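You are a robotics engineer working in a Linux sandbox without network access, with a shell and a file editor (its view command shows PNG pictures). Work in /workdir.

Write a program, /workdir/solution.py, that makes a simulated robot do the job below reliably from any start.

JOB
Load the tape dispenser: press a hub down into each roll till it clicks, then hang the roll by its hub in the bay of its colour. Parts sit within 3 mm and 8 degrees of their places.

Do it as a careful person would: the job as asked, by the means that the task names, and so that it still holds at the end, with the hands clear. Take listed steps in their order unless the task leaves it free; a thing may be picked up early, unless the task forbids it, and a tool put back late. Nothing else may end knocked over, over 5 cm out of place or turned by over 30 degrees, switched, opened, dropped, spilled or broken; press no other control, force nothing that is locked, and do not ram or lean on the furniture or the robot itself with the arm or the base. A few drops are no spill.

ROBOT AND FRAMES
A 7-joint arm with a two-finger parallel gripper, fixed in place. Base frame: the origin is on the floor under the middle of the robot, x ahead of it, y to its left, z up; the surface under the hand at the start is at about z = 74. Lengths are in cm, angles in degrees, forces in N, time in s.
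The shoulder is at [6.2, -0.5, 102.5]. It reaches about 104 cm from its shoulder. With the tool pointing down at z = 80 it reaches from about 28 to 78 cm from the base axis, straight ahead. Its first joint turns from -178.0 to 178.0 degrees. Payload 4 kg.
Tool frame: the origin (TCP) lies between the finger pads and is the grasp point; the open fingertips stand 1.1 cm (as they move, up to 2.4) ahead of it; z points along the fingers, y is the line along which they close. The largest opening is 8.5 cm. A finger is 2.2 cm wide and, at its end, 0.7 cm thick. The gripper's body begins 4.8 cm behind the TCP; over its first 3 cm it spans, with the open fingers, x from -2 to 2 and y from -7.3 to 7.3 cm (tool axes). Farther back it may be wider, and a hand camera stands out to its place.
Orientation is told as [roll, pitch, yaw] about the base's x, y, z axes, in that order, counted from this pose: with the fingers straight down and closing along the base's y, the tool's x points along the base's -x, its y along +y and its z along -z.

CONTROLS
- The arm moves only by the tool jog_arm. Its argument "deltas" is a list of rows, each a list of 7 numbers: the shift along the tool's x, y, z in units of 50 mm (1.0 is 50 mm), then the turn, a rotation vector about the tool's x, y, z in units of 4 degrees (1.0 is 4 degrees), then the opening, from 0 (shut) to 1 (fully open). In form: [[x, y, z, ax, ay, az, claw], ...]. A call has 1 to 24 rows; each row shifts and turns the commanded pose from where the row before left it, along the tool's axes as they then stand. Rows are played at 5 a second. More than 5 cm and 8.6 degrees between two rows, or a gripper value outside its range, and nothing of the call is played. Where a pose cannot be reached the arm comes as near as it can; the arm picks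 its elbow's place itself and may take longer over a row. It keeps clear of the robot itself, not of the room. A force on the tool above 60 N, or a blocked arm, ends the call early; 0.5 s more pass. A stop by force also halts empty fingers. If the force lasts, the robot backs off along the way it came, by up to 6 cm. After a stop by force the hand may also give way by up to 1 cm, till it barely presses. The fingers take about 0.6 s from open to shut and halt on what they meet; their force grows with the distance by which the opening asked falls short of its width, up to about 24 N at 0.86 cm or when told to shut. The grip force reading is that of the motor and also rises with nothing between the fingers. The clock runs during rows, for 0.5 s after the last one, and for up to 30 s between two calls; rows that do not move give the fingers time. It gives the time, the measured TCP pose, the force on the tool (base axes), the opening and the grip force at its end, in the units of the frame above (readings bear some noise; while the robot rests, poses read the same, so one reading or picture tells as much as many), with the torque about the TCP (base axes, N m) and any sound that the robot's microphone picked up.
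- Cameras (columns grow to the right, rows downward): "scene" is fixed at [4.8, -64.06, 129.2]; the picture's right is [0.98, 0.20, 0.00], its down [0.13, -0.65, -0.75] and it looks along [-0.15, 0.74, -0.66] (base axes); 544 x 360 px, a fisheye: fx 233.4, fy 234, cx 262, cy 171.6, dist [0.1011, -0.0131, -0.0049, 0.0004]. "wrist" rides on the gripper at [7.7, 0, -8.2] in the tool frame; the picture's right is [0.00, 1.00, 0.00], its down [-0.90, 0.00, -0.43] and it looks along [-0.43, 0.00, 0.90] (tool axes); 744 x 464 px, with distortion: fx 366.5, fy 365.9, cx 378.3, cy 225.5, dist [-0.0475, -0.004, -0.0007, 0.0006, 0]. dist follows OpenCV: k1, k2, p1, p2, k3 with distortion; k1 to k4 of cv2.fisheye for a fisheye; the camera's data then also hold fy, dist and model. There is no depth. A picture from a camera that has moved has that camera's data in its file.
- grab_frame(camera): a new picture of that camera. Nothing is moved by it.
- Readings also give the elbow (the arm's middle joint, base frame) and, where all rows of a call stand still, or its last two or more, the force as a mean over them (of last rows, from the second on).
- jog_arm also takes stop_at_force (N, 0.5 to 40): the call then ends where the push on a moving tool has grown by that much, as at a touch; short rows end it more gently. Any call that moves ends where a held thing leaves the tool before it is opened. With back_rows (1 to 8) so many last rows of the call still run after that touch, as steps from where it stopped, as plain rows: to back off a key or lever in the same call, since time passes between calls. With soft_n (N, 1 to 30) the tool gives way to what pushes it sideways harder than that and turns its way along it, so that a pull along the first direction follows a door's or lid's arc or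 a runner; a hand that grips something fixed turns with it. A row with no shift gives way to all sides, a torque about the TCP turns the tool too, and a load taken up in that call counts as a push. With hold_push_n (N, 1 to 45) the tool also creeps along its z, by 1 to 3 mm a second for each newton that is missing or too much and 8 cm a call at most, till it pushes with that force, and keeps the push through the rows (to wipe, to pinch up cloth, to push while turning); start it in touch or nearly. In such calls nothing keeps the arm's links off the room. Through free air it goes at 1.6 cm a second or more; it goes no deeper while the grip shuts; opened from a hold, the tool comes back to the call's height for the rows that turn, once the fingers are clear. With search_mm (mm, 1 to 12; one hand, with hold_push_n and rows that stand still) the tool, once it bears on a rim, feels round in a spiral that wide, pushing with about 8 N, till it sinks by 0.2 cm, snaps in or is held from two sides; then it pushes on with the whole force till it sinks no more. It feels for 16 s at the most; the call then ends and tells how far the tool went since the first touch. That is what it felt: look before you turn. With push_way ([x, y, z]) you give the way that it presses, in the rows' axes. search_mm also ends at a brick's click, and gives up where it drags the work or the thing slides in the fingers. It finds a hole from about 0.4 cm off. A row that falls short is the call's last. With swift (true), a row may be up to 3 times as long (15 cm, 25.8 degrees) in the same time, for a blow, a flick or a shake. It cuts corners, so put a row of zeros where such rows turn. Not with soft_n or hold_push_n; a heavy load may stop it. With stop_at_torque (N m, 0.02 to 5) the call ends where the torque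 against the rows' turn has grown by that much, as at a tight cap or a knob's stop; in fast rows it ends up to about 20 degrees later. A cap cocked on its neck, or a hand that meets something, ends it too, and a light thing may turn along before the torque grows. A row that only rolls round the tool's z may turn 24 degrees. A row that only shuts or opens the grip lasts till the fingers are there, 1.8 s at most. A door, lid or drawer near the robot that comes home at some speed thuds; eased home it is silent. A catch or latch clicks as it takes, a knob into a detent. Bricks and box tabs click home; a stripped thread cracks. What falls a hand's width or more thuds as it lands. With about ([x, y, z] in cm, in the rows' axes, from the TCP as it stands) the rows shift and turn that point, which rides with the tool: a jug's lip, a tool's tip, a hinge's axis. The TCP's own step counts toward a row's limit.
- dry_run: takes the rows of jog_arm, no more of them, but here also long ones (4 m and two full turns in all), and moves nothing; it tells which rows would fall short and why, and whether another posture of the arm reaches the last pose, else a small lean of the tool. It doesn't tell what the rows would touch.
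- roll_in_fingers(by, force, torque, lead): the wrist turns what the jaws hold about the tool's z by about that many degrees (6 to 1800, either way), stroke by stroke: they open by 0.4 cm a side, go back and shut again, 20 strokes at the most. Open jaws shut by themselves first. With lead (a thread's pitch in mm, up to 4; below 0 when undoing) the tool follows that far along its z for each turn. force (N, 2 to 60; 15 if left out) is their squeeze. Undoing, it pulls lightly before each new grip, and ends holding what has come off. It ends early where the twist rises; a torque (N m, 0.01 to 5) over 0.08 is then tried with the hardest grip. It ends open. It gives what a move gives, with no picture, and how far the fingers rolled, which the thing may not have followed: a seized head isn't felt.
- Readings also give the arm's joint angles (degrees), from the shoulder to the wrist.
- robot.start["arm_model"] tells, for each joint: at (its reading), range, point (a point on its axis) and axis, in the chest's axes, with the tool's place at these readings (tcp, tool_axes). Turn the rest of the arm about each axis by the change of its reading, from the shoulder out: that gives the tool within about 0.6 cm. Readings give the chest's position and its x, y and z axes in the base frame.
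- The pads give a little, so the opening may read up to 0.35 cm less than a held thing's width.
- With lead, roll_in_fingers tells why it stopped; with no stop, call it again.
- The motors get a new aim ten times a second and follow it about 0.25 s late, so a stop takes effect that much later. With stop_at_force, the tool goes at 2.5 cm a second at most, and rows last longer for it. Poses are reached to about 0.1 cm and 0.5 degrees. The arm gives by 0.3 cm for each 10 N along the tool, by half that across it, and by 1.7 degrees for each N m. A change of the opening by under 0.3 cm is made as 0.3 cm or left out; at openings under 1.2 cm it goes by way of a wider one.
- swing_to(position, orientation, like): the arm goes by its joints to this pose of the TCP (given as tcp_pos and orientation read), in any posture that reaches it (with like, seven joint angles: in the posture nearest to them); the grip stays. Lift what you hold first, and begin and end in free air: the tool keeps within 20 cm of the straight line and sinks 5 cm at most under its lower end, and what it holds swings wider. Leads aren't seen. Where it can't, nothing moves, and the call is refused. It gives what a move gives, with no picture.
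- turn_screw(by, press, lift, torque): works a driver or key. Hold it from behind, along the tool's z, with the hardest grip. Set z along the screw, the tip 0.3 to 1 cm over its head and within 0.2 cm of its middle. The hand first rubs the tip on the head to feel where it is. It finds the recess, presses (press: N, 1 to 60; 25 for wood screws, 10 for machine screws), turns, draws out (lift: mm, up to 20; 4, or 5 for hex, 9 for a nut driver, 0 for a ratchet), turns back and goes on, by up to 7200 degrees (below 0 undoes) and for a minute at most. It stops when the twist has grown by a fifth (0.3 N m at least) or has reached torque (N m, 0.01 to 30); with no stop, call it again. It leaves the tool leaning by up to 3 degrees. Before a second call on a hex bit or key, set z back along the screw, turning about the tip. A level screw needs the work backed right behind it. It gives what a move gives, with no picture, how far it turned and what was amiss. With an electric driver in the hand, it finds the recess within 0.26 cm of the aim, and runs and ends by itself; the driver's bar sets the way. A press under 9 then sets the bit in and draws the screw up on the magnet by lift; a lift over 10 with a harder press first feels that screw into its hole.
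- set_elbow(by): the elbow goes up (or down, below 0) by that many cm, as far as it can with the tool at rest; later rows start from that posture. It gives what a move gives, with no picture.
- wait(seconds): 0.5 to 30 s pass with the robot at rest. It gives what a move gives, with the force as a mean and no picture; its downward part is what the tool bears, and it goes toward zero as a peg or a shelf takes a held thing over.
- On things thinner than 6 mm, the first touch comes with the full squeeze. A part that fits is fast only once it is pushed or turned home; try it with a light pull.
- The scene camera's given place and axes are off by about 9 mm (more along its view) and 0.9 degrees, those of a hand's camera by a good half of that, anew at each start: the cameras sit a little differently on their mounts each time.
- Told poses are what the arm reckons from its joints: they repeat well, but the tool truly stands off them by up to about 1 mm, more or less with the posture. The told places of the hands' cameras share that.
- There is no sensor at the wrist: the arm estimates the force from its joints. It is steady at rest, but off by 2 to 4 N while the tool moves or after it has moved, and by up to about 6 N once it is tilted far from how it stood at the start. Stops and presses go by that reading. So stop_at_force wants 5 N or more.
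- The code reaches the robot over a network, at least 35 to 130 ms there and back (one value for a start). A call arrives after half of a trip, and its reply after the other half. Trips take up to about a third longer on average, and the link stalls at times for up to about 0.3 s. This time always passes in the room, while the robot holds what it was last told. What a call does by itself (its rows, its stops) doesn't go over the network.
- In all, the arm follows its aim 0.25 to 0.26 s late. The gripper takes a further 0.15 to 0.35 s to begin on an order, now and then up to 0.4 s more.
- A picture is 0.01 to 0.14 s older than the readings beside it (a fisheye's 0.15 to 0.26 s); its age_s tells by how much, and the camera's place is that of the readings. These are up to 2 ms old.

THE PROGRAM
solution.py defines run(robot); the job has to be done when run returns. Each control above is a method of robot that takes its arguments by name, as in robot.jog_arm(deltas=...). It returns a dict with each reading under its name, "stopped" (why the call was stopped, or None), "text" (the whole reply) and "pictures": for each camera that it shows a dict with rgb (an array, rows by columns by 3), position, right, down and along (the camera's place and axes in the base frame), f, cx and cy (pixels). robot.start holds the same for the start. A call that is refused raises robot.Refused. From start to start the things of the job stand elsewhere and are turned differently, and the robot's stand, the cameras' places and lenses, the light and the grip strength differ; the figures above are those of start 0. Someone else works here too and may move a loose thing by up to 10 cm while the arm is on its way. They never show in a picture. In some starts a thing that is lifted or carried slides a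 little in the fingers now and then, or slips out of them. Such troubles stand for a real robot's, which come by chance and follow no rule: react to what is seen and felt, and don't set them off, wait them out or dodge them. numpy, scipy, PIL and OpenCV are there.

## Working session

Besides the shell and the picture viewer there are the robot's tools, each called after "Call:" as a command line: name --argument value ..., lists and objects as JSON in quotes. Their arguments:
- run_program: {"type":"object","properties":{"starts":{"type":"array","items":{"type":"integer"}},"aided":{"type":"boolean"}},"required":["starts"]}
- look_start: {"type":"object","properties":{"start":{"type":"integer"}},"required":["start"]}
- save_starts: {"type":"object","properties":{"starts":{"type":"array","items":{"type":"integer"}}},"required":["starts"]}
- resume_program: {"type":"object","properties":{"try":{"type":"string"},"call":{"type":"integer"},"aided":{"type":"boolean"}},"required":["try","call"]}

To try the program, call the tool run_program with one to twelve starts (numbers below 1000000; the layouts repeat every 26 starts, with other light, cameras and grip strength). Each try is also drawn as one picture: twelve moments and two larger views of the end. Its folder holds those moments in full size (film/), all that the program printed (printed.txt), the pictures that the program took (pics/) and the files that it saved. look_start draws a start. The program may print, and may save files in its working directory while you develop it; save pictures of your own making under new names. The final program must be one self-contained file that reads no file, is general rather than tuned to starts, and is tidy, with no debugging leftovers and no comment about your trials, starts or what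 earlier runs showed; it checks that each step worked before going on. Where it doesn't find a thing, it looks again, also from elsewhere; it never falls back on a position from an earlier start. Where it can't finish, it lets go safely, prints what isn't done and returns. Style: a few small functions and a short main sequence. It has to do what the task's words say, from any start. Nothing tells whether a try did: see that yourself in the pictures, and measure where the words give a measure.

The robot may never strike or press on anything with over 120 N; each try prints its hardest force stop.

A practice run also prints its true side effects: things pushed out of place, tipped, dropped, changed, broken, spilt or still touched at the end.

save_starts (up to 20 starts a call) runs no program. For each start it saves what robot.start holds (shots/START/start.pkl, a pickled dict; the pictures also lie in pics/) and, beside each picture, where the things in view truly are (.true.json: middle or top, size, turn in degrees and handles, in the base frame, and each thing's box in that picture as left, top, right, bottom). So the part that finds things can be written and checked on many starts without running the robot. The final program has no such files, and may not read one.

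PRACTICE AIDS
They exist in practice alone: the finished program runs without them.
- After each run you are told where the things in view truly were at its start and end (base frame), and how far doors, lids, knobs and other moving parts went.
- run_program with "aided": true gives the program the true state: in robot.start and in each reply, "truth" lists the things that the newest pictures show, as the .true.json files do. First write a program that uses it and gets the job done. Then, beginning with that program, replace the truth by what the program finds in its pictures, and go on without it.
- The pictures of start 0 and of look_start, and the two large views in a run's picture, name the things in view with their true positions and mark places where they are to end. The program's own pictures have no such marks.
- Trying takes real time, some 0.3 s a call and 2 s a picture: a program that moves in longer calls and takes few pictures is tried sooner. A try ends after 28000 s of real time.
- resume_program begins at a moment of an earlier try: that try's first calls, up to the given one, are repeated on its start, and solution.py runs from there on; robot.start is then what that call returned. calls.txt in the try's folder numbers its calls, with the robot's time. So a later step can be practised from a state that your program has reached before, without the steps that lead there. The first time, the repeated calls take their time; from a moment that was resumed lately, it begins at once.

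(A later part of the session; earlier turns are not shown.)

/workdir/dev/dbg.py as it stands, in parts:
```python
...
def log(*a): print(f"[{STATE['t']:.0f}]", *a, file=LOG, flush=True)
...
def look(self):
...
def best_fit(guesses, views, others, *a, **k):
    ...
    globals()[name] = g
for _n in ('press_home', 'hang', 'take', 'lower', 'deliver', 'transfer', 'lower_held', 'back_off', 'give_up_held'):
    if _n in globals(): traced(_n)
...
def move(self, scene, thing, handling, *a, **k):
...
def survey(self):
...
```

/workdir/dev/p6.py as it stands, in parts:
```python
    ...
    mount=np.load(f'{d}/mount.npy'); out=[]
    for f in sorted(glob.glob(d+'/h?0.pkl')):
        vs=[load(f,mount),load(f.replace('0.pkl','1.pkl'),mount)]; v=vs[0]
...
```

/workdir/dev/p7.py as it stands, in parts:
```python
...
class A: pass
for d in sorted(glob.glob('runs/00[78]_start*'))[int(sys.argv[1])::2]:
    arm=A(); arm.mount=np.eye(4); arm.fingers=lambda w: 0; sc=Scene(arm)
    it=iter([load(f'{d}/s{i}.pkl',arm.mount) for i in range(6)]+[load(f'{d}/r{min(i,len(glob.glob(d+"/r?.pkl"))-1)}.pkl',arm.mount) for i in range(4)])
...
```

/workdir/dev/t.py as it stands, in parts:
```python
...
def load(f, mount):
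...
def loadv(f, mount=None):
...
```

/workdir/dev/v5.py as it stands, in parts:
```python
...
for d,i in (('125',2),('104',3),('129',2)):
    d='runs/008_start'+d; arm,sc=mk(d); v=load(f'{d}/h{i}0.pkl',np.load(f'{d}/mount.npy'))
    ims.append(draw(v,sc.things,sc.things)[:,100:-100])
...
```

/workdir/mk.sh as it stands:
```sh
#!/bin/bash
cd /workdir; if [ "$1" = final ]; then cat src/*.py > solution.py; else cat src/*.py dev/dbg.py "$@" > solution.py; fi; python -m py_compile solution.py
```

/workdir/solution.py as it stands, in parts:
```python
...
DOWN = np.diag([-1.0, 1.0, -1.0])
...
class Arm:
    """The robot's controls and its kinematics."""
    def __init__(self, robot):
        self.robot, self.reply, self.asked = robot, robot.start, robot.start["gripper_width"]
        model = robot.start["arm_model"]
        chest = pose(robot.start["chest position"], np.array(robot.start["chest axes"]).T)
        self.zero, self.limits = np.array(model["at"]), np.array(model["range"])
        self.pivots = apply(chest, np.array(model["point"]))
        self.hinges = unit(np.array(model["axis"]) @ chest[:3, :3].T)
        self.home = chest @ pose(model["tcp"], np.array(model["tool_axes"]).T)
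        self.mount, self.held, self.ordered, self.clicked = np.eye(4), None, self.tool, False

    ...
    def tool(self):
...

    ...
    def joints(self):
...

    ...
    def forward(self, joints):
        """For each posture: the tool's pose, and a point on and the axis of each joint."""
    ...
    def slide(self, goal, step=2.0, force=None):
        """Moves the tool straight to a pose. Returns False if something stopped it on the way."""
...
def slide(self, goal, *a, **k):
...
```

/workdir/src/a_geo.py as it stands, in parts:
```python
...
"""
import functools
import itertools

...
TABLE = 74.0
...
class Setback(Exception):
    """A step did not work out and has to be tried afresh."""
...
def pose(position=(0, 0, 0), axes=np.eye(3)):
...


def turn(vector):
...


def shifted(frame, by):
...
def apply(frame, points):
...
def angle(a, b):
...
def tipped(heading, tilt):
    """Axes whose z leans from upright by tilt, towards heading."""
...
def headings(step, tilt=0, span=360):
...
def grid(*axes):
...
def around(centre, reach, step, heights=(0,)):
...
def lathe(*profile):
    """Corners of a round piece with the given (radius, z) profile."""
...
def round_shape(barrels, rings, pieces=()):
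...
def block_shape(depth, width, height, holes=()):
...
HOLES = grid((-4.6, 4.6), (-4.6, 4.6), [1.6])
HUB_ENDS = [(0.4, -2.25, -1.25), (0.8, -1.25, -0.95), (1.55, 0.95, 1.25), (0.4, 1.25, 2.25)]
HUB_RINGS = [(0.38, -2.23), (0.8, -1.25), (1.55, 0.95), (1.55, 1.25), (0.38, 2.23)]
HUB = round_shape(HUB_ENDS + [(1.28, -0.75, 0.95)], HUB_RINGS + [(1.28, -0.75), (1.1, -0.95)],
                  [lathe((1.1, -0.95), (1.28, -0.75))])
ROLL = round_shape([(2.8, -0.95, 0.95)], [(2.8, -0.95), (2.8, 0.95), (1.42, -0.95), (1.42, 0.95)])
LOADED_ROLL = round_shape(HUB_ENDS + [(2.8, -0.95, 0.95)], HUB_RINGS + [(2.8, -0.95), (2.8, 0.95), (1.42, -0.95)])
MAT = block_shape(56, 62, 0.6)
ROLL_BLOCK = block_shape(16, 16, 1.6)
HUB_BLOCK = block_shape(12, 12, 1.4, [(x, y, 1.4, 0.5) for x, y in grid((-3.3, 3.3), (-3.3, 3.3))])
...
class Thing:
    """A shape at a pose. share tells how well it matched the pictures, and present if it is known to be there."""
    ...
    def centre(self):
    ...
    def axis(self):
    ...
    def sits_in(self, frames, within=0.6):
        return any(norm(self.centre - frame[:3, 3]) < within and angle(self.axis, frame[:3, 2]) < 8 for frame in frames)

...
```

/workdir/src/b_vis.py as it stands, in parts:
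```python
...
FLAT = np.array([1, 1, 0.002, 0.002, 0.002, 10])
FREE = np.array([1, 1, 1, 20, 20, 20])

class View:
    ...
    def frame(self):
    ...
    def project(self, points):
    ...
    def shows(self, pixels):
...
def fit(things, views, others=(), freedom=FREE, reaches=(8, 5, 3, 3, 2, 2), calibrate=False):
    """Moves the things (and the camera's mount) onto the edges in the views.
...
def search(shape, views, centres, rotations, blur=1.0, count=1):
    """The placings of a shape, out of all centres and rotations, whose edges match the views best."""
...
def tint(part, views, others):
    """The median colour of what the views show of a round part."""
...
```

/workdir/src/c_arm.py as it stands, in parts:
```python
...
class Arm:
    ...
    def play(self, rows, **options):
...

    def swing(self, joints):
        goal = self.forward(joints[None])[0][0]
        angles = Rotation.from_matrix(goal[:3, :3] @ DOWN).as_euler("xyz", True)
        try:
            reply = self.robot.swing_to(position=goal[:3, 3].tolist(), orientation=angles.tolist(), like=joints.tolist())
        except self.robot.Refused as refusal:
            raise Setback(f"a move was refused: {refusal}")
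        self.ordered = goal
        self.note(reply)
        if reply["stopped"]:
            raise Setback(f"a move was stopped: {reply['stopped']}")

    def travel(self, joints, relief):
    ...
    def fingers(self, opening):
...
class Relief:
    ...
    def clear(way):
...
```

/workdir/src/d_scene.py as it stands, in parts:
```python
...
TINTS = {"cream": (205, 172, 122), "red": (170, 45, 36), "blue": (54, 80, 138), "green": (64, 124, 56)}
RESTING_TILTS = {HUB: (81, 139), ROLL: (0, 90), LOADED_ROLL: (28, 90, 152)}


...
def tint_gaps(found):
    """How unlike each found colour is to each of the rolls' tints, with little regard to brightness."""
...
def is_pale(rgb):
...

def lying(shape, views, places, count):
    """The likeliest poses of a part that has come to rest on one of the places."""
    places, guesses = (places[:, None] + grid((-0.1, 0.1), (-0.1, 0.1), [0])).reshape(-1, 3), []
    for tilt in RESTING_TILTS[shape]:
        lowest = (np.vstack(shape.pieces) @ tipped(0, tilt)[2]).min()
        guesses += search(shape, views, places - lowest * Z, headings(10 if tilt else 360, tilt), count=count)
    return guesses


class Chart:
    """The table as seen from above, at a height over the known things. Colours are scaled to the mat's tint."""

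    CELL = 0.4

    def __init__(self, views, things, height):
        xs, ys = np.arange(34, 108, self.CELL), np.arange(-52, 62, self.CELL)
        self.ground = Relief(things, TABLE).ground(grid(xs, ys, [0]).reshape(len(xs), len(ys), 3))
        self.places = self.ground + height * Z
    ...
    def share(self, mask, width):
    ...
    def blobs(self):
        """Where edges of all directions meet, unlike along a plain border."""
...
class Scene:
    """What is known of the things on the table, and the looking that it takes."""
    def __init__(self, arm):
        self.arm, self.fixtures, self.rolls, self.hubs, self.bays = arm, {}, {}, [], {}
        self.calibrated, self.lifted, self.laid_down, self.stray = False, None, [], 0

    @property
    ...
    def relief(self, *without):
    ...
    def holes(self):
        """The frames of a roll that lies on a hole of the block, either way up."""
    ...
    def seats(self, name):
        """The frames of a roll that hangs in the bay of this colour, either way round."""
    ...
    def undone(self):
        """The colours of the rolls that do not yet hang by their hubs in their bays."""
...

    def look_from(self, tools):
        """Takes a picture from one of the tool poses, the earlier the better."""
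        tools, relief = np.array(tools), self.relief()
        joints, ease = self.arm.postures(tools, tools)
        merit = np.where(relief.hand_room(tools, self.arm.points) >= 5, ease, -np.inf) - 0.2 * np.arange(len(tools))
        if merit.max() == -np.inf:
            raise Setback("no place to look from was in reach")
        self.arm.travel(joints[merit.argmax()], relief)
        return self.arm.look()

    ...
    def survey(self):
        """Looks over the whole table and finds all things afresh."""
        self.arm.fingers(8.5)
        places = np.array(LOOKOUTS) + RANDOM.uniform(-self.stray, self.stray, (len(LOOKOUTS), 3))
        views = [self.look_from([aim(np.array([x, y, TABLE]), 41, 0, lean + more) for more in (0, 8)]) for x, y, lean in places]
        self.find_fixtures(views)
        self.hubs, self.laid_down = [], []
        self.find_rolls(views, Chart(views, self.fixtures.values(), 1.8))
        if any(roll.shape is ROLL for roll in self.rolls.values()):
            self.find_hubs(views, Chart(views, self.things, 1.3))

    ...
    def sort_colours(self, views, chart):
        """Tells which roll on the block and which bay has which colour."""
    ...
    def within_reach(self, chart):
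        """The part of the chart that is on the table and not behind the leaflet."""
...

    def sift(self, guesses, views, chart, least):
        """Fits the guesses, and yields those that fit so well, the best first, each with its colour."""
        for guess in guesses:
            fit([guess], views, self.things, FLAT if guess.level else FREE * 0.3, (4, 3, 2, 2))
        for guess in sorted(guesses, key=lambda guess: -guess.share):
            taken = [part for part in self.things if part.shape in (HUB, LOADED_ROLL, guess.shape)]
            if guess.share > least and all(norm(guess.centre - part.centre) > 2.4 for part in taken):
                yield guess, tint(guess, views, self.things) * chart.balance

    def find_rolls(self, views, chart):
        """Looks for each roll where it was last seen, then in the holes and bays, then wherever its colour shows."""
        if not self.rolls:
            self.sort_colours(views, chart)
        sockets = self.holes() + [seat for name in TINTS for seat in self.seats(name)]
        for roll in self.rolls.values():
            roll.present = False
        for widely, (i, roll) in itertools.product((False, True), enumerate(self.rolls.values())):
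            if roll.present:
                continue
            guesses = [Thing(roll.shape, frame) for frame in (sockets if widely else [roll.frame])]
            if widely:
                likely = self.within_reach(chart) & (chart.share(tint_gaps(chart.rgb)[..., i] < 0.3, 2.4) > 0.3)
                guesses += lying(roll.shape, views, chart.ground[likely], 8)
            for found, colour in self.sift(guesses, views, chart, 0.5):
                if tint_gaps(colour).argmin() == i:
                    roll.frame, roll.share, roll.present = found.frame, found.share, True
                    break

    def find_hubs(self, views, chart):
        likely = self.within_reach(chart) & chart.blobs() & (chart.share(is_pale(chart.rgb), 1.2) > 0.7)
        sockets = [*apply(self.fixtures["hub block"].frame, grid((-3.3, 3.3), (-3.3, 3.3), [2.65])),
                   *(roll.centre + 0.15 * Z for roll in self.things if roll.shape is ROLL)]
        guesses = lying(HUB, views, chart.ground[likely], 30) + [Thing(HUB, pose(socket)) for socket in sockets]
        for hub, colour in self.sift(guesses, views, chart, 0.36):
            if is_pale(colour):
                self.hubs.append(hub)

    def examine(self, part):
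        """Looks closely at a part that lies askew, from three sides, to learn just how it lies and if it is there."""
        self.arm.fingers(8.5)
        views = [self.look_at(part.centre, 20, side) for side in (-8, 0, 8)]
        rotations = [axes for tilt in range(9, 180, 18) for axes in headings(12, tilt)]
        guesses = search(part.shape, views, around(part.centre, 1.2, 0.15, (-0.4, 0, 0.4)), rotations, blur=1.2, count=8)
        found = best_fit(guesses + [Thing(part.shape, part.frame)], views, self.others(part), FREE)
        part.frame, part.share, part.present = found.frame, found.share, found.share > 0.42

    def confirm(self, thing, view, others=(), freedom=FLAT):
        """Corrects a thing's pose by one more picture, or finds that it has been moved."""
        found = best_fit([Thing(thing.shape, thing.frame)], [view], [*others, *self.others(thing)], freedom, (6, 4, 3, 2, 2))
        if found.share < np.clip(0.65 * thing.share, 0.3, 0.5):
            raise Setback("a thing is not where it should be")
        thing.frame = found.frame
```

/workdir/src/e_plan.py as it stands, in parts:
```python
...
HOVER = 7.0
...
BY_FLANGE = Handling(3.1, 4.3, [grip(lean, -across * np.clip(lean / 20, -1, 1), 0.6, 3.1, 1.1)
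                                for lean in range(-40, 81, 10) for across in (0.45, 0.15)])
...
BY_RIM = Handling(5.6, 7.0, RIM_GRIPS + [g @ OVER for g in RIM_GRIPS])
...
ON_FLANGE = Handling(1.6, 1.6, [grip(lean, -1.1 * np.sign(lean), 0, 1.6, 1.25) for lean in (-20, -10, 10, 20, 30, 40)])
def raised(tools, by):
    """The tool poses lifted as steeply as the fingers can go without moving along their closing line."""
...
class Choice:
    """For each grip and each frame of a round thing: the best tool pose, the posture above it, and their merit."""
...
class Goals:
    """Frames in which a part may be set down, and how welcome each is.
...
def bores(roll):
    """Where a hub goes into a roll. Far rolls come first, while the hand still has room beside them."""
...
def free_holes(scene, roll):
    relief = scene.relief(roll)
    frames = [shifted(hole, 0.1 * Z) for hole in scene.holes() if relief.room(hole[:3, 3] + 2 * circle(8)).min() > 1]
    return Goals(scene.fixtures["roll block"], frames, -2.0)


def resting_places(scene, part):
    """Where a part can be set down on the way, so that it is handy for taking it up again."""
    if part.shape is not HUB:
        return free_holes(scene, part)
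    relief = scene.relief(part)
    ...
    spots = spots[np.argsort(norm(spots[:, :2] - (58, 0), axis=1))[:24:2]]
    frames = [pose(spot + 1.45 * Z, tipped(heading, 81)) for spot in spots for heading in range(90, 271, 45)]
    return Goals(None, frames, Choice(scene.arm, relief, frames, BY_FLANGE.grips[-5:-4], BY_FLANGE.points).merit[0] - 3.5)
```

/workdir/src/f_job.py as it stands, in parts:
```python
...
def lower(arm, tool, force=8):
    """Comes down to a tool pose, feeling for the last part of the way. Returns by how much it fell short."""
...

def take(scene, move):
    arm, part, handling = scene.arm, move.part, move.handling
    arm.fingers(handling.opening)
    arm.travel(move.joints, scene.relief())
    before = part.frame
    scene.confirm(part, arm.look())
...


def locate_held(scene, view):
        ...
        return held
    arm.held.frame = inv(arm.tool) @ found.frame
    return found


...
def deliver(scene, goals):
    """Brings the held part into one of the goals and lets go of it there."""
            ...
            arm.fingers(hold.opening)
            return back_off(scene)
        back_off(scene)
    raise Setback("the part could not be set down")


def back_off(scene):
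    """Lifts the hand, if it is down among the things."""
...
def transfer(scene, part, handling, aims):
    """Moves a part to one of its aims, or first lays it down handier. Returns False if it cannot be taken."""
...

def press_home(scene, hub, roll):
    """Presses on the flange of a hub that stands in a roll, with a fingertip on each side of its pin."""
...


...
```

```bash
cd /workdir; cat > dev/x1.py <<'EOF'

def run(robot):
    arm = Arm.__new__(Arm)
    st = dict(robot.start); st['arm_model'] = MODEL
    class R:
        start = st; Refused = robot.Refused
        def __getattr__(self, n): return getattr(robot, n)
    arm = Arm(R()); arm.asked = 4.5
    q0 = arm.joints; print('at', q0, arm.tool[:3, 3])
    goal = np.array([-1., 34, -22, 122, -62, -28, -132]); tool = arm.forward(goal[None])[0]
    def go(q, tag, like=True):
        g = arm.forward(q[None])[0][0]; a = Rotation.from_matrix(g[:3, :3] @ DOWN).as_euler('xyz', True)
        try:
            r = robot.swing_to(position=g[:3, 3].tolist(), orientation=a.tolist(), **({'like': q.tolist()} if like else {})); arm.reply = r
            print(tag, 'ok', q.round(), '->', np.round(r['joint angles'])); return True
        except robot.Refused as e: print(tag, q.round(), 'REF', e); return False
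    if go(goal, 'goal'): go(q0, 'back')
    for s in (0.25, 0.5, 0.75, 0.9, 1.0): go(q0 + s * (goal - q0), f's{s}')
    arm.ordered = arm.tool; print(arm.slide(tool[0]), arm.joints.round(), (arm.tool - tool[0])[:3, 3].round(2), arm.reply['stopped'])
EOF
python - <<'EOF'
import pickle; s = pickle.load(open('/workdir/shots/17/start.pkl','rb')); import json
open('/workdir/dev/model.py','w').write('MODEL = ' + repr(json.loads(json.dumps(s['arm_model']))) + '\n')
EOF
cat src/*.py dev/model.py dev/x1.py > solution.py; python -m py_compile solution.py
```

```text
(no output)
```

Call:
resume_program --try "runs/012_start121" --call 243 --aided true

```text
start 121: the program ran to its end; ended at 624 s after 7 calls; force stops 0; side effects: dispenser roll red is still touched; picture: runs/013_start121/film.png
truly, at the start (base frame, cm): tape dispenser middle [64.1, 5.4, 77.1], turned -6.0 degrees; cream tape roll middle [69.6, 34.5, 77.1], turned -90.0 degrees; red tape roll middle [60.4, 34.5, 77.1], turned -90.0 degrees; blue tape roll middle [69.7, 25.3, 77.1], turned -90.0 degrees; green tape roll middle [60.5, 25.3, 77.1], turned -90.0 degrees; tape hub middle [61.9, -11.3, 77.2], turned -90.0 degrees; tape hub middle [54.2, -33.3, 75.4], turned -114.0 degrees; tape hub middle [76.9, -15.5, 75.9], turned 84.0 degrees; tape hub middle [70.3, -22.2, 76.0], turned -44.0 degrees; hub block middle [65.2, -14.6, 75.3], turned -90.0 degrees
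truly, at the end (base frame, cm): tape dispenser middle [64.1, 5.4, 77.1], turned -6.0 degrees; cream tape roll middle [69.7, 34.6, 77.1], turned -90.0 degrees; red tape roll middle [61.7, 7.1, 85.4], turned 83.0 degrees; blue tape roll middle [69.8, 25.3, 77.1], turned -90.0 degrees; green tape roll middle [72.4, 6.4, 78.8], turned -96.0 degrees; tape hub middle [69.8, 25.3, 77.1], turned -22.0 degrees; tape hub middle [72.4, 6.4, 78.8], turned -96.0 degrees; tape hub middle [61.7, 7.1, 85.4], turned -97.0 degrees; tape hub middle [69.7, 34.6, 77.1], turned 161.0 degrees; green craft board middle [73.1, 7.4, 74.3], turned -90.0 degrees; hub block middle [65.1, -14.6, 75.3], turned -90.0 degrees; roll block middle [65.1, 29.9, 75.4], turned -90.0 degrees; dispenser leaflet middle [90.7, 7.4, 87.9], turned -90.0 degrees
at [ 16.4  37.1 -11.5 119.2 -34.7 -27.7 -63.4] [62.66 20.23 86.82]
goal [  -1.   34.  -22.  122.  -62.  -28. -132.] REF it found no way there; nothing moved
s0.25 ok [ 12.  36. -14. 120. -42. -28. -81.] -> [ 12.  36. -14. 120. -41. -28. -81.]
s0.5 ok [  8.  36. -17. 121. -48. -28. -98.] -> [  8.  36. -17. 121. -49. -28. -97.]
s0.75 ok [   3.   35.  -19.  121.  -55.  -28. -115.] -> [   3.   35.  -20.  122.  -55.  -28. -115.]
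s0.9 ok [   1.   34.  -21.  122.  -59.  -28. -125.] -> [   0.   34.  -22.  122.  -60.  -29. -124.]
s1.0 ok [  -1.   34.  -22.  122.  -62.  -28. -132.] -> [  -1.   34.  -22.  122.  -63.  -28. -131.]
True [  -1.   34.  -23.  122.  -61.  -28. -133.] [-0.05  0.06 -0.04] None
```

```bash
cd /workdir; cat > dev/h1.py <<'EOF'
exec(open('/workdir/dev/t.py').read())
import re
np.set_printoptions(precision=2, legacy='1.25')
def held_views(d):
    out = []; cur = None
    for l in open(d + '/log.txt'):
        if '> take' in l: cur = []; out.append(cur); on = False
        if cur is None: continue
        if '> deliver' in l: on = True
        if '< transfer' in l or 'not in the fingers' in l or '> survey' in l: on = False
        m = re.search(r'look (\d+)', l)
        if m and on: cur.append(int(m[1]))
    return [c for c in out if c]
if __name__ == '__main__':
  for d in sys.argv[1:]:
    print(d)
    for c in held_views(d):
        row = []; first = None
        for n in c:
            p = pickle.load(open(f'{d}/v{n:03}.pk', 'rb')); tool = pose(p['tcp'], Rotation.from_euler('xyz', p['ori'], degrees=True).as_matrix() @ DOWN)
            us = [u for u in p['truth'] if ('hub' if p['width'] < 5 else 'tape roll') in u['name'] and 'block' not in u['name']]
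            if not us: continue
            u = min(us, key=lambda u: norm(u['centre'] - tool[:3, 3])); loc = apply(inv(tool), np.array(u['centre']))
            if norm(loc) > 5: continue
            if first is None: first = loc; row.append(f"{n} w{p['width']} {loc} t{u['tilt']}")
            elif norm(loc - first) > 0.2: row.append(f"{n} d{(loc - first)} t{u['tilt']}"); first = loc
        print('  ', ' | '.join(row))
EOF
python dev/h1.py runs/012_start{129,128,105}
```

```text
runs/012_start129
   14 w3.0 [-1.13 -0.02  2.43] t2
   27 w3.1 [-1.5   0.03  2.3 ] t2
runs/012_start128
   14 w0.8 [-2.67 -0.03  2.32] t81
   31 w3.1 [-1.37  0.    2.34] t0
   53 w3.0 [-1.4   0.01  2.3 ] t1
   62 w3.0 [ 0.5  -0.03  1.94] t81
   69 w3.0 [-1.13 -0.05  2.38] t3
   82 w3.0 [-1.08 -0.11  2.27] t3 | 84 d[-0.19  0.11  0.05] t3
   97 w3.0 [-1.2  -0.01  1.78] t2
   103 w5.5 [-0.56  0.04  1.73] t90
   108 w5.5 [0.21 0.01 1.59] t0
   115 w5.6 [-0.62  0.02  1.59] t90
   129 w5.6 [-0.78  0.    1.62] t90
   134 w5.6 [-0.69 -0.    1.6 ] t90
runs/012_start105
   21 w3.0 [-0.87 -0.02  2.67] t1
   36 w2.5 [ 0.92 -0.02  2.11] t81
   43 w3.0 [-1.25 -0.03  2.34] t0
   62 w3.0 [-1.15 -0.03  2.36] t0 | 66 d[-0.28  0.02  0.38] t12
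   77 w5.6 [0.32 0.04 1.72] t0
   90 w3.0 [ 0.55 -0.03  3.02] t5
   99 w3.0 [-1.1  -0.01  2.42] t0
   117 w3.0 [-1.06 -0.05  2.38] t0
   135 w3.1 [-1.58 -0.02  2.23] t0
   144 w3.0 [-1.29 -0.06  2.38] t3
   164 w5.5 [ 0.65 -0.05  1.96] t90
   175 w5.5 [-0.28 -0.1   1.58] t0
   188 w5.5 [0.2  0.03 1.87] t2
   201 w5.5 [ 0.51 -0.01  1.97] t89
   206 w5.6 [-0.75  0.08  1.57] t90
   222 w5.5 [-0.67  0.07  1.53] t89
   230 w5.5 [-0.8   0.04  1.61] t90
```

```bash
cd /workdir; cat > dev/h2.py <<'EOF'
exec(open('/workdir/dev/h1.py').read().split("if __name__")[0])
import os
if not os.path.exists('/tmp/held.pk'):
    data = []
    for d in sorted(glob.glob('runs/012_start*')):
        for c in held_views(d):
            for n in c[:5]:
                f = f'{d}/v{n:03}.pk'; p = pickle.load(open(f, 'rb'))
                us = [u for u in p['truth'] if u['name'] == 'tape hub']
                if p['width'] > 5 or not us: continue
                u = min(us, key=lambda u: norm(np.subtract(u['centre'], p['tcp'])))
                if norm(np.subtract(u['centre'], p['tcp'])) < 5 and u['tilt'] <= 3:
                    data.append((f, u['centre'], u['tilt'], [r['centre'] for r in p['truth'] if 'tape roll' in r['name'] and r['tilt'] == 0]))
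    pickle.dump(data, open('/tmp/held.pk', 'wb'))
data = pickle.load(open('/tmp/held.pk', 'rb')); print(len(data))
HUB2 = round_shape(HUB_ENDS + [(1.28, -0.75, 0.95)], HUB_RINGS + [(1.28, -0.75), (1.1, -0.95), (0.41, 1.25)], [lathe((1.1, -0.95), (1.28, -0.75))])
SLIDING = np.array([1, 1, 1, .002, .002, .002])
def A(held, view, others, tool):
    return best_fit([Thing(held.shape, held.frame)], [view], others, FREE, (10, 6, 4, 3, 2, 2))
def B(held, view, others, tool, final=FREE):
    slides = np.arange(-1.2, 1.3, 0.1); centres = held.centre + grid(slides, [0], slides) @ tool[:3, :3].T
    g = search(held.shape, [view], centres, [held.frame[:3, :3]], blur=2)
    t = best_fit(g + [Thing(held.shape, held.frame)], [view], others, SLIDING, (6, 4, 3, 2))
    if final is not None: fit([t], [view], others, final, (3, 3, 2, 2))
    return t
def C(*a): return B(*a, final=None)
def D(*a): return B(*a, final=np.array([1, 1, 1, .3, .3, .3]))
views = [loadv(f) for f, *_ in data]
for shape in (HUB, HUB2):
  for fn in (A, B, C, D):
    rng = np.random.default_rng(1); E = []
    for v, (f, c, t, rolls) in zip(views, data):
        tool = v.fingers.frame; off = tool[:3, :3] @ (rng.normal(0, .2, 3) * (1, .1, 1))
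        held = Thing(shape, pose(c + off, turn(rng.normal(0, 2.5) * tool[:3, 1])))
        r = fn(held, v, [v.fingers] + [Thing(ROLL, pose(p)) for p in rolls], tool)
        E.append([norm((r.centre - c)[:2]), abs(r.centre[2] - c[2]), max(0, angle(r.axis, Z) - t), r.share])
    E = np.array(E); print(shape is HUB2, fn.__name__, 'median', np.median(E, 0), 'p90', np.percentile(E, 90, axis=0), 'max', E.max(0), 'minshare', E[:, 3].min().round(2))
EOF
python dev/h2.py
```

```text
49
False A median [0.06 0.08 0.95 0.68] p90 [0.24 0.3  4.   0.76] max [ 0.33  1.32 12.64  0.81] minshare 0.45
False B median [0.06 0.05 0.66 0.64] p90 [0.13 0.14 2.62 0.74] max [0.24 0.26 9.17 0.77] minshare 0.42
False C median [0.06 0.05 0.47 0.61] p90 [0.14 0.16 2.28 0.74] max [0.35 0.29 5.18 0.8 ] minshare 0.42
False D median [0.05 0.05 0.23 0.62] p90 [0.14 0.16 2.51 0.73] max [0.3  0.27 5.49 0.79] minshare 0.41
True A median [0.08 0.08 0.82 0.68] p90 [0.22 0.3  4.2  0.76] max [ 0.32  1.31 12.41  0.8 ] minshare 0.48
True B median [0.06 0.05 0.59 0.65] p90 [0.19 0.19 2.4  0.76] max [0.34 0.46 4.11 0.79] minshare 0.5
True C median [0.07 0.05 0.47 0.63] p90 [0.26 0.2  2.28 0.74] max [0.37 0.49 5.18 0.78] minshare 0.44
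True D median [0.06 0.05 0.21 0.63] p90 [0.22 0.22 2.4  0.73] max [0.37 0.49 5.03 0.81] minshare 0.52
```

```bash
cd /workdir; cat > dev/h3.py <<'EOF'
exec(open('/workdir/dev/h1.py').read().split("if __name__")[0])
E = []
for d in sorted(glob.glob('runs/012_start*')):
    T = {}
    for n in range(10):
        for u in pickle.load(open(f'{d}/v{n:03}.pk', 'rb'))['truth']: T[u['name']] = u
    c = np.array([T[k + ' tape roll']['centre'] for k in TINTS]); mid = c.mean(0)
    yaw = np.mean([(np.degrees(np.arctan2(*(p - mid)[1::-1])) - 45 + 45) % 90 - 45 for p in c])
    true = pose(mid * (1, 1, 0) + 74.6 * Z, turn(yaw * Z)); L = open(d + '/log.txt').read().split('\n'); rows = []
    for i, l in enumerate(L):
        if '> press_home' in l:
            m = next((m for m in (re.search(r'fit ROLL view (\d+) share \S+ \[([^\]]*)\]', x) for x in L[i:i + 6]) if m), None)
            if not m: continue
            v = loadv(f'{d}/v{int(m[1]):03}.pk'); roll = np.array(m[2].split(), float)
            others = [Thing(LOADED_ROLL, pose(p)) for p in c]
            b = Thing(ROLL_BLOCK, shifted(true, (0.1, -0.08, 0))); fit([b], [v], others, FLAT, (5, 3, 2, 2))
            h = min(apply(b.frame, HOLES), key=lambda p: norm(p - roll)); ht = min(apply(true, HOLES), key=lambda p: norm(p - roll))
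            rt = min((np.array(u['centre']) for u in v.truth if 'tape roll' in u['name']), key=lambda p: norm(p - roll))
            print(d[-3:], m[1], 'share', round(b.share, 2), 'hole err', (h - ht)[:2], 'roll err', (roll - rt)[:2], 'seen off', (roll - h)[:2], 'true off', (rt - ht)[:2], [u['centre'][2] for u in v.truth if u['name'] == 'tape hub' and norm(u['centre'] - rt) < 2])
EOF
python dev/h3.py
```

```text
105 24 share 0.73 hole err [-0.02 -0.  ] roll err [ 0.01 -0.04] seen off [0.13 0.06] true off [0.1 0.1] [77.4]
105 93 share 0.79 hole err [ 0.06 -0.03] roll err [ 0.01 -0.11] seen off [-0.05  0.02] true off [0.  0.1] [77.3]
105 138 share 0.71 hole err [ 0.09 -0.06] roll err [ 0.09 -0.05] seen off [-0.1   0.11] true off [-0.1  0.1] [77.3]
105 147 share 0.8 hole err [ 0.05 -0.05] roll err [0.02 0.01] seen off [-0.23  0.16] true off [-0.2  0.1] [77.4]
105 155 share 0.76 hole err [ 0.11 -0.02] roll err [ 0.08 -0.05] seen off [0.07 0.37] true off [0.1 0.4] [77.4]
105 185 share 0.68 hole err [ 0.15 -0.02] roll err [ 0.11 -0.02] seen off [ 0.06 -0.  ] true off [ 0.1 -0. ] [77.3]
105 198 share 0.74 hole err [0.07 0.04] roll err [ 0.03 -0.04] seen off [0.06 0.02] true off [0.1 0.1] [77.3]
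121 17 share 0.69 hole err [0.04 0.01] roll err [ 0.   -0.03] seen off [-0.06 -0.02] true off [-0.03  0.03] [77.3]
121 23 share 0.73 hole err [-0.02 -0.02] roll err [-0.06  0.  ] seen off [ 0.09 -0.  ] true off [ 0.13 -0.03] [77.3]
121 39 share 0.75 hole err [ 0.02 -0.01] roll err [-0.01 -0.01] seen off [-0.05  0.08] true off [-0.02  0.08] [77.3]
121 61 share 0.66 hole err [0.04 0.02] roll err [-0.01  0.05] seen off [-0.13 -0.05] true off [-0.08 -0.08] [77.3]
128 56 share 0.76 hole err [ 0.03 -0.02] roll err [ 0.01 -0.02] seen off [-0.04 -0.03] true off [-0.02 -0.03] [77.3]
128 76 share 0.86 hole err [0.02 0.03] roll err [-0.05 -0.01] seen off [-0.1  -0.16] true off [-0.03 -0.12] [77.3]
128 86 share 0.75 hole err [0.04 0.02] roll err [0.   0.01] seen off [-0.52  0.11] true off [-0.48  0.12] [78.4]
128 100 share 0.79 hole err [0.03 0.03] roll err [-0.02 -0.01] seen off [-0.12 -0.01] true off [-0.07  0.03] [77.4]
128 126 share 0.8 hole err [0.04 0.04] roll err [-0.01  0.04] seen off [-0.02  0.02] true off [0.03 0.03] [77.3]
```

```bash
cd /workdir; python - <<'EOF'
def sub(f, a, b, n=1):
    s = open(f).read(); assert s.count(a) >= 1, (f, a); open(f, 'w').write(s.replace(a, b))
def between(f, a, b, new):
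    s = open(f).read(); i = s.index(a); j = s.index(b, i) if b else len(s); open(f, 'w').write(s[:i] + new + s[j:])
g, v, a, d, e, j = (f'src/{n}.py' for n in ('a_geo', 'b_vis', 'c_arm', 'd_scene', 'e_plan', 'f_job'))
sub(g, "import functools\n", "import contextlib\nimport functools\n")
sub(g, "angle(self.axis, frame[:3, 2]) < 8 for", "angle(self.axis, frame[:3, 2]) < 10 for")
sub(g, "ROLL_BLOCK = block_shape(16, 16, 1.6)", "ROLL_BLOCK = block_shape(16, 16, 1.6)")
sub(v, "FREE = np", "SLIDING = np.array([1, 1, 1, 0.002, 0.002, 0.002])\nFREE = np")
sub(a, '''    def swing(self, joints):
''', '''    def trace(self, places):
        """Moves the tool through these places without turning it."""
        steps = np.diff([self.ordered[:3, 3], *places], axis=0) @ self.ordered[:3, :3] / 5
        self.ordered = pose(places[-1], self.ordered[:3, :3])
        self.play(np.pad(steps, ((0, 0), (0, 3))))

    def swing(self, joints, halvings=4):
''')
sub(a, '''            raise Setback(f"a move was refused: {refusal}")
''', '''            if not halvings:
                raise Setback(f"a move was refused: {refusal}")
            self.swing((self.joints + joints) / 2, halvings - 1)
            return self.swing(joints, halvings - 1)
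''')
sub(d, "RESTING_TILTS = {HUB: (81, 139), ROLL: (0, 90), LOADED_ROLL: (28, 90, 152)}\n", "")
between(d, "def lying(", "class Chart", '''def resting(shape, tilt):
    """How high the middle of a round part stands over a surface that it touches at this tilt."""
    return -(np.vstack(shape.pieces) @ tipped(0, tilt)[2]).min() * Z


def all_ways(step):
    return [axes for tilt in np.arange(step / 2, 180, step) for axes in headings(step / np.sin(np.radians(tilt)), tilt)]


''')
sub(d, '''        self.calibrated, self.lifted, self.laid_down, self.stray = False, None, [], 0
''', '''        self.calibrated, self.lifted, self.laid_down, self.tries, self.stray = False, None, [], [], 0
''')
sub(d, '''        self.arm.fingers(8.5)
        places =''', '''        held = [self.lifted] if self.arm.held else []
        if not held:
            self.arm.fingers(8.5)
        places =''')
sub(d, '''        self.hubs, self.laid_down = [], []
        self.find_rolls(views, Chart(views, self.fixtures.values(), 1.8))
''', '''        self.hubs, self.laid_down = [part for part in held if part.shape is HUB], []
        self.find_rolls(views, Chart(views, self.fixtures.values(), 1.8), held)
''')
between(d, "    def sift(", "    def find_hubs", '''    def sift(self, guesses, views, chart, least):
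        """Fits the guesses, and yields those that fit so well, the best first, each with its colour."""
        for guess in guesses:
            size = (6, 4, 3, 2, 2) if guess.shape is not HUB else (4, 3, 2, 2)
            fit([guess], views, self.things, SLIDING if guess.axis[2] > 0.999 else FREE * 0.3, size)
        for guess in sorted(guesses, key=lambda guess: -guess.share):
            taken = [part for part in self.things if part.shape in (HUB, LOADED_ROLL, guess.shape)]
            if guess.share > least and all(norm(guess.centre - part.centre) > 2.4 for part in taken):
                yield guess, tint(guess, views, self.things) * chart.balance

    def find_rolls(self, views, chart, held):
        """Looks for each roll where it was last seen, then in the holes and bays and wherever its colour shows."""
        if not self.rolls:
            self.sort_colours(views, chart)
        for roll in self.rolls.values():
            roll.present = False
        for widely, (i, roll) in itertools.product((False, True), enumerate(self.rolls.values())):
            if roll.present or roll in held:
                continue
            guesses = self.roll_guesses(roll.shape, views, chart, i) if widely else [Thing(roll.shape, roll.frame)]
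            for found, colour in self.sift(guesses, views, chart, 0.45 if widely else 0.6):
                if tint_gaps(colour).argmin() == i:
                    roll.frame, roll.share, roll.present = found.frame, found.share, True
                    break

    def roll_guesses(self, shape, views, chart, colour):
        unlike = chart.share(tint_gaps(chart.rgb)[..., colour].clip(max=0.5), 2.8) + ~self.within_reach(chart)
        ground = chart.ground.reshape(-1, 3)[np.argsort(unlike.ravel())[:700]]
        centres = np.vstack([ground + height * Z for height in np.arange(1.0, 5.6, 0.6)])
        sockets = self.holes() + [seat for name in TINTS for seat in self.seats(name)]
        return [Thing(shape, frame) for frame in sockets] + search(shape, views, centres, all_ways(20), blur=2, count=25)

''')
between(d, "    def find_hubs", "    def examine", '''    def find_hubs(self, views, chart):
        likely = self.within_reach(chart) & chart.blobs() & (chart.share(is_pale(chart.rgb), 1.2) > 0.7)
        ground = (chart.ground[likely][:, None] + grid((-0.1, 0.1), (-0.1, 0.1), [0])).reshape(-1, 3)
        guesses = [guess for tilt in (81, 139) for guess in search(HUB, views, ground + resting(HUB, tilt), headings(10, tilt), count=30)]
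        guesses += [Thing(HUB, pose(p)) for p in apply(self.fixtures["hub block"].frame, grid((-3.3, 3.3), (-3.3, 3.3), [2.65]))]
        guesses += [Thing(HUB, frame) for roll in self.things if roll.shape is ROLL for frame in in_bore(roll)]
        for hub, colour in self.sift(guesses, views, chart, 0.36):
            if is_pale(colour):
                self.hubs.append(hub)

''')
sub(d, "def resting(", '''def in_bore(roll):
    """The frames of a hub that stands in a roll, more or less deep."""
    return [pose(roll.centre + height * Z) for height in (0.2, 0.75, 1.3)]


def resting(''')
sub(d, '''        rotations = [axes for tilt in range(9, 180, 18) for axes in headings(12, tilt)]
        guesses = search(part.shape, views, around(part.centre, 1.2, 0.15, (-0.4, 0, 0.4)), rotations, blur=1.2, count=8)
''', '''        guesses = search(part.shape, views, around(part.centre, 1.2, 0.15, (-0.4, 0, 0.4)), all_ways(13.84), blur=1.2, count=8)
''')
between(d, "        found = best_fit([Thing(thing.shape, thing.frame)], [view], [*others", None, '''        for way in (freedom, FREE):
            found = best_fit([Thing(thing.shape, thing.frame)], [view], [*others, *self.others(thing)], way, (6, 4, 3, 2, 2))
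            if found.share > np.clip(0.65 * thing.share, 0.3, 0.5):
                thing.frame = found.frame
                return
        raise Setback("a thing is not where it should be")
''')
sub(e, '''frames, -2.0)''', '''frames, -2.0, sink=0.1)''')
between(e, "    frames = [pose(spot + 1.45 * Z", None, '''    frames = [pose(spot + resting(HUB, 81), tipped(heading, 81)) for spot in spots for heading in range(90, 271, 45)]
    handy = Choice(scene.arm, relief, frames, BY_FLANGE.grips[-5:-4], BY_FLANGE.points).merit[0].clip(min=-2)
    askew = [pose(spots[0] + resting(HUB, tilt), axes) for tilt in (20, 50, 139) for axes in headings(60, tilt)]
    return Goals(None, frames + askew, np.r_[handy - 3.5, np.full(len(askew), -12)])
''')
between(j, "    slides = np.arange(-1.2", "    arm.held.frame = inv", '''    slides, others = np.arange(-1.2, 1.3, 0.1), [view.fingers, *scene.things]
    centres = held.centre + grid(slides, [0], slides) @ arm.tool[:3, :3].T
    guesses = [Thing(held.shape, held.frame), *search(held.shape, [view], centres, [held.frame[:3, :3]], blur=2)]
    found = best_fit(guesses, [view], others, SLIDING, (6, 4, 3, 2))
    fit([found], [view], others, SLIDING + (0, 0, 0, 0.5, 0.5, 0.5), (3, 3, 2, 2))
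    if found.share < 0.55:
        rotations = [turn(by * arm.tool[:3, 1]) @ held.frame[:3, :3] for by in range(-48, 49, 8)]
        turned = best_fit([found, *search(held.shape, [view], centres, rotations, blur=2, count=4)][1:] or [found], [view], others, FREE)
        found = turned if turned.share > found.share + 0.2 else found
    if found.share < 0.35:
        return held
''')
sub(j, "best_fit([found, *search(held.shape, [view], centres, rotations, blur=2, count=4)][1:] or [found], [view], others, FREE)", "best_fit(search(held.shape, [view], centres, rotations, blur=2, count=4) or guesses, [view], others, FREE)")
sub(j, "            return back_off(scene)\n", "            back_off(scene)\n            return True\n")
sub(j, '''    take(scene, move)
    deliver(scene, move.goals)
    return True
''', '''    take(scene, move)
    return deliver(scene, move.goals)
''')
between(j, "def press_home", None, '''def nearest_hole(scene, roll):
    return min((hole[:3, 3] for hole in scene.holes()), key=lambda hole: norm(hole - roll.centre))


def rub_and_press(arm, start, home, radius):
    """Touches the flange, rubs it round so that the hub's lower end drops into the block's hole, and presses."""
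    level = max(-0.1, lower(arm, start, 6) - 0.35)
    turns = np.linspace(0, 1, 20)[:, None]
    spiral = radius * turns * (np.cos(16 * turns) * X + np.sin(16 * turns) * Y)
    arm.trace(np.vstack([start[:3, 3], start[:3, 3] / 2 + home[:3, 3] / 2, home[:3, 3] + spiral, home[:3, 3]]) + level * Z)
    arm.slide(home, 0.15, 6)
    arm.slide(shifted(home, -1.8 * Z), 0.08, 36)
    arm.slide(raised(home, HOVER), 1.0)


def press_home(scene, hub, roll):
    """Presses a hub that stands in a roll till it clicks, with a fingertip on each side of its pin."""
    arm = scene.arm
    choice = Choice(arm, scene.relief(roll, hub), [pose(roll.centre)], ON_FLANGE.grips, ON_FLANGE.points)
    best = np.unravel_index(choice.merit.argmax(), choice.merit.shape)
    if choice.merit[best] == -np.inf:
        return False
    from_hub, arm.clicked = shifted(choice.tool[best], -roll.centre), False
    arm.fingers(ON_FLANGE.opening)
    arm.travel(choice.joints[best], scene.relief())
    for radius in (0.2, 0.35, 0.35, 0.35):
        view = arm.look()
        for thing, freedom in ((scene.fixtures["roll block"], FLAT), (roll, FLAT), (hub, SLIDING)):
            scene.confirm(thing, view, freedom=freedom)
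        if not hub.sits_in(in_bore(roll)):
            raise Setback("a hub does not stand straight in its roll")
        hole = nearest_hole(scene, roll)
        rub_and_press(arm, shifted(from_hub, np.r_[roll.centre[:2], hole[2]]), shifted(from_hub, hole), radius)
        roll.frame, hub.frame = pose(hole), pose(hole + 0.2 * Z)
        if arm.clicked:
            roll.shape, hub.present = LOADED_ROLL, False
            return True
    raise Setback("a hub did not click")


def hang(scene, roll, name):
    if not transfer(scene, roll, BY_RIM, [Goals(scene.fixtures["dispenser"], scene.seats(name), (1, 0))]):
        return False
    scene.confirm(roll, scene.arm.look(), freedom=FREE)
    return True


def due_steps(scene):
    """What can be done next, in the order of the job: each a function, the part that it moves, and more arguments."""
    hubs, bare, loaded = ([part for part in scene.things if part.shape is shape] for shape in (HUB, ROLL, LOADED_ROLL))
    filled = {roll: hub for roll in bare for hub in hubs if hub.sits_in(in_bore(roll)) and roll.sits_in(scene.holes(), 1.0)}
    ready = [roll for roll in bare if roll not in filled and roll.sits_in(scene.holes(), 0.35)]
    steps = [(press_home, hub, roll) for roll, hub in filled.items()]
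    steps += [(transfer, roll, BY_RIM, [free_holes(scene, roll)]) for roll in bare if roll not in (*filled, *ready)]
    steps += [(transfer, hub, BY_FLANGE, [bores(roll) for roll in ready]) for hub in hubs if ready and hub not in filled.values()]
    hangs = [(hang, scene.rolls[name], name) for name in scene.undone() if scene.rolls[name] in loaded]
    return steps + sorted(hangs, key=lambda step: norm(step[1].centre))


def next_step(scene):
    """Does the first step that is due, putting off those that have failed before. Returns False if none can be done."""
    if scene.arm.held:
        return deliver(scene, resting_places(scene, scene.lifted))
    for step, part, *arguments in sorted(due_steps(scene), key=lambda due: scene.tries_on(due[1]) // 2):
        scene.tries.append(Thing(part.shape, part.frame))
        if step(scene, part, *arguments):
            return True
    return False


def let_go_safely(scene):
    """Sets what is still held down on whatever is under it, and lifts the hand clear."""
    arm = scene.arm
    if arm.held:
        arm.held = None
        arm.slide(shifted(arm.ordered, (TABLE + 3 - arm.ordered[2, 3]) * Z), 0.3, 8)
        arm.fingers(min(arm.opening + 1.2, 8.5))
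    back_off(scene)


def run(robot):
    scene = Scene(Arm(robot))
    for attempt in range(16):
        scene.stray = min(attempt, 4)
        try:
            back_off(scene)
            scene.survey()
            if not scene.undone():
                return print("All four rolls hang in their bays.")
            while next_step(scene):
                pass
        except Setback as setback:
            print(f"Looking again: {setback}.")
    let_go_safely(scene)
    print("Not done, or not seen to be done: the", ", ".join(scene.undone()) or "last", "roll.")
''')
sub(g, "import contextlib\n", "")
sub(d, "    def look_from(self, tools):", '''    def tries_on(self, part):
        """How often a step was begun on such a part where this one now is."""
        return sum(tried.shape is part.shape and norm(tried.centre - part.centre) < 1.5 for tried in self.tries)

    def look_from(self, tools):''')
sub('dev/dbg.py', "'give_up_held')", "'let_go_safely', 'rub_and_press')")
EOF
./mk.sh; (OMP_NUM_THREADS=1 python dev/p7.py 0 > /tmp/a.txt 2>&1 &  OMP_NUM_THREADS=1 python dev/p7.py 1 > /tmp/b.txt 2>&1; wait); cat /tmp/a.txt /tmp/b.txt | grep -v "roll block" | cut -c26-220; python - <<'EOF'
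exec(open('/workdir/dev/t.py').read())
print(len(all_ways(20)), len(all_ways(13.84)), np.arange(13.84/2,180,13.84), resting(HUB,81), resting(HUB,139))
EOF
```

```text
ll last):
y", line 17, in <module>
rvey(); T,H=truth(vs)
~~~~^^
77, in survey
t has no attribute 'held'
ll last):
y", line 17, in <module>
rvey(); T,H=truth(vs)
~~~~^^
77, in survey
t has no attribute 'held'
106 225 [  6.92  20.76  34.6   48.44  62.28  76.12  89.96 103.8  117.64 131.48 145.32 159.16 173.  ] [0.    0.    1.382] [0.    0.    1.961]
```

```bash
cd /workdir; sed -i 's/all_ways(13.84), blur=1.2/all_ways(12.5), blur=1.4/' src/d_scene.py; sed -i 's/arm.fingers=lambda w: 0;/arm.fingers=lambda w: 0; arm.held=None;/' dev/p7.py; cat > dev/p8.py <<'EOF'
exec(open('dev/t.py').read())
np.set_printoptions(legacy='1.25', precision=2)
class A: pass
rng = np.random.default_rng(0); E = []
for d in sorted(glob.glob('runs/00[78]_start*'))[int(sys.argv[1])::2]:
    mount = np.load(f'{d}/mount.npy'); out = []
    for f in sorted(glob.glob(d + '/h?0.pkl')):
        vs = [load(f, mount), load(f.replace('0.pkl', '1.pkl'), mount)]; v = vs[0]
        h = min([t for t in v.truth if t['name'] == 'tape hub'], key=lambda t: norm(v.project(np.array(t['centre'])) - (372, 232)))
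        if h['tilt'] < 10: continue
        arm = A(); arm.fingers = lambda w: 0; sc = Scene(arm); it = iter(vs + [vs[0]]); sc.look_at = lambda *a: next(it)
        hub = Thing(HUB, pose(h['centre'] + rng.uniform(-.4, .4, 3), tipped(rng.uniform(0, 360), 81))); sc.examine(hub)
        out.append(f"{norm(hub.centre - h['centre']):.2f} t{angle(hub.axis, Z) - h['tilt']:.0f} s{hub.share:.2f}")
    print(d[-3:], ' | '.join(out))
EOF
export OMP_NUM_THREADS=1; (python dev/p7.py 0 > /tmp/a.txt 2>&1 &  python dev/p7.py 1 > /tmp/b.txt 2>&1; wait); cat /tmp/a.txt /tmp/b.txt | grep -v "roll block" | cut -c26-220; time (python dev/p8.py 0 > /tmp/a.txt 2>&1 &  python dev/p8.py 1 > /tmp/b.txt 2>&1; wait); cat /tmp/a.txt /tmp/b.txt
```

```text
] [0.07, 0.11, 0.04, 0.08] [(0.84, 0.2), (0.8, 0.2), (0.65, 0.2), (0.6, 0.0)]
] [0.01, 0.05, 0.05, 0.06] [(0.83, 0.2), (0.78, 0.2), (0.65, 0.2), (0.59, 0.2)]
] [0.24, 0.2, 0.19, 0.21] [(0.78, 0.4), (0.77, 0.4), (0.7, 0.3), (0.51, 0.3), (0.38, 18.8)]
] [0.11, 0.08, 0.12, 0.03] [(0.74, 0.2), (0.67, 0.2), (0.58, 0.3), (0.44, 0.2)]
] [0.06, 0.05, 0.06, 0.07] [(0.82, 0.2), (0.81, 0.1), (0.8, 0.2), (0.74, 0.2)]
] [0.04, 0.06, 0.02, 0.06] [(0.74, 0.1), (0.68, 0.1), (0.67, 0.1), (0.6, 0.1)]
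] [0.07, 0.09, 0.06, 0.08] [(0.83, 0.2), (0.77, 0.1), (0.64, 0.0), (0.6, 0.2)]
] [0.05, 0.09, 0.07, 0.06] [(0.86, 0.2), (0.81, 0.2), (0.73, 0.2), (0.44, 0.2)]
] [0.11, 0.08, 0.15, 0.17] [(0.78, 0.1), (0.78, 0.2), (0.74, 0.3), (0.51, 0.4)]
] [0.1, 0.05, 0.09, 0.09] [(0.78, 0.2), (0.78, 0.2), (0.67, 0.2), (0.48, 0.2)]
] [0.07, 0.03, 0.06, 0.1] [(0.84, 0.2), (0.81, 0.2), (0.76, 0.2), (0.73, 0.2)]
] [0.07, 0.05, 0.07, 0.06] [(0.81, 0.2), (0.8, 0.2), (0.73, 0.1), (0.6, 0.1)]
] [0.05, 0.1, 0.11, 0.02] [(0.82, 0.2), (0.74, 0.2), (0.62, 0.1), (0.49, 0.2)]
rt3 0.12 t1 s0.86 | 0.11 t-0 s0.85 | 0.15 t1 s0.85 | 0.10 t-1 s0.70
105 0.11 t-0 s0.89 | 0.09 t-0 s0.70 | 0.07 t0 s0.70
109 0.11 t0 s0.57 | 0.17 t-1 s0.84 | 0.25 t-0 s0.77
114 0.19 t1 s0.85 | 0.20 t-1 s0.79 | 0.21 t-0 s0.82
120 0.11 t-0 s0.87 | 0.17 t-0 s0.86 | 0.10 t0 s0.87 | 0.11 t-0 s0.79
125 0.06 t1 s0.84 | 0.15 t-0 s0.72 | 0.13 t-0 s0.83 | 0.03 t1 s0.74
129 0.15 t-0 s0.84 | 0.18 t-0 s0.79 | 0.11 t1 s0.87 | 0.12 t-1 s0.89
104 0.08 t1 s0.82 | 0.06 t-0 s0.88 | 0.08 t-0 s0.81 | 0.10 t0 s0.82
106 0.14 t-0 s0.86 | 0.27 t1 s0.83 | 0.21 t-0 s0.83
111 0.21 t-0 s0.83 | 0.14 t1 s0.64 | 0.10 t-0 s0.83 | 0.12 t1 s0.83
116 0.23 t-0 s0.86 | 0.21 t-1 s0.86 | 0.11 t-0 s0.88 | 0.08 t0 s0.79
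121 0.03 t1 s0.65 | 0.20 t-0 s0.83 | 0.09 t1 s0.79
128 0.13 t-0 s0.86 | 0.16 t2 s0.53 | 0.06 t17 s0.51 | 0.04 t-3 s0.68
real	1m33.786s
user	2m55.432s
sys	0m0.690s
```

```bash
cd /workdir; sed -i 's/SLIDING if guess.axis\[2\] > 0.999 else FREE \* 0.3/FLAT if abs(guess.axis[2]) > 0.999 else FREE * 0.3/' src/d_scene.py; ./mk.sh
```

```text
(no output)
```

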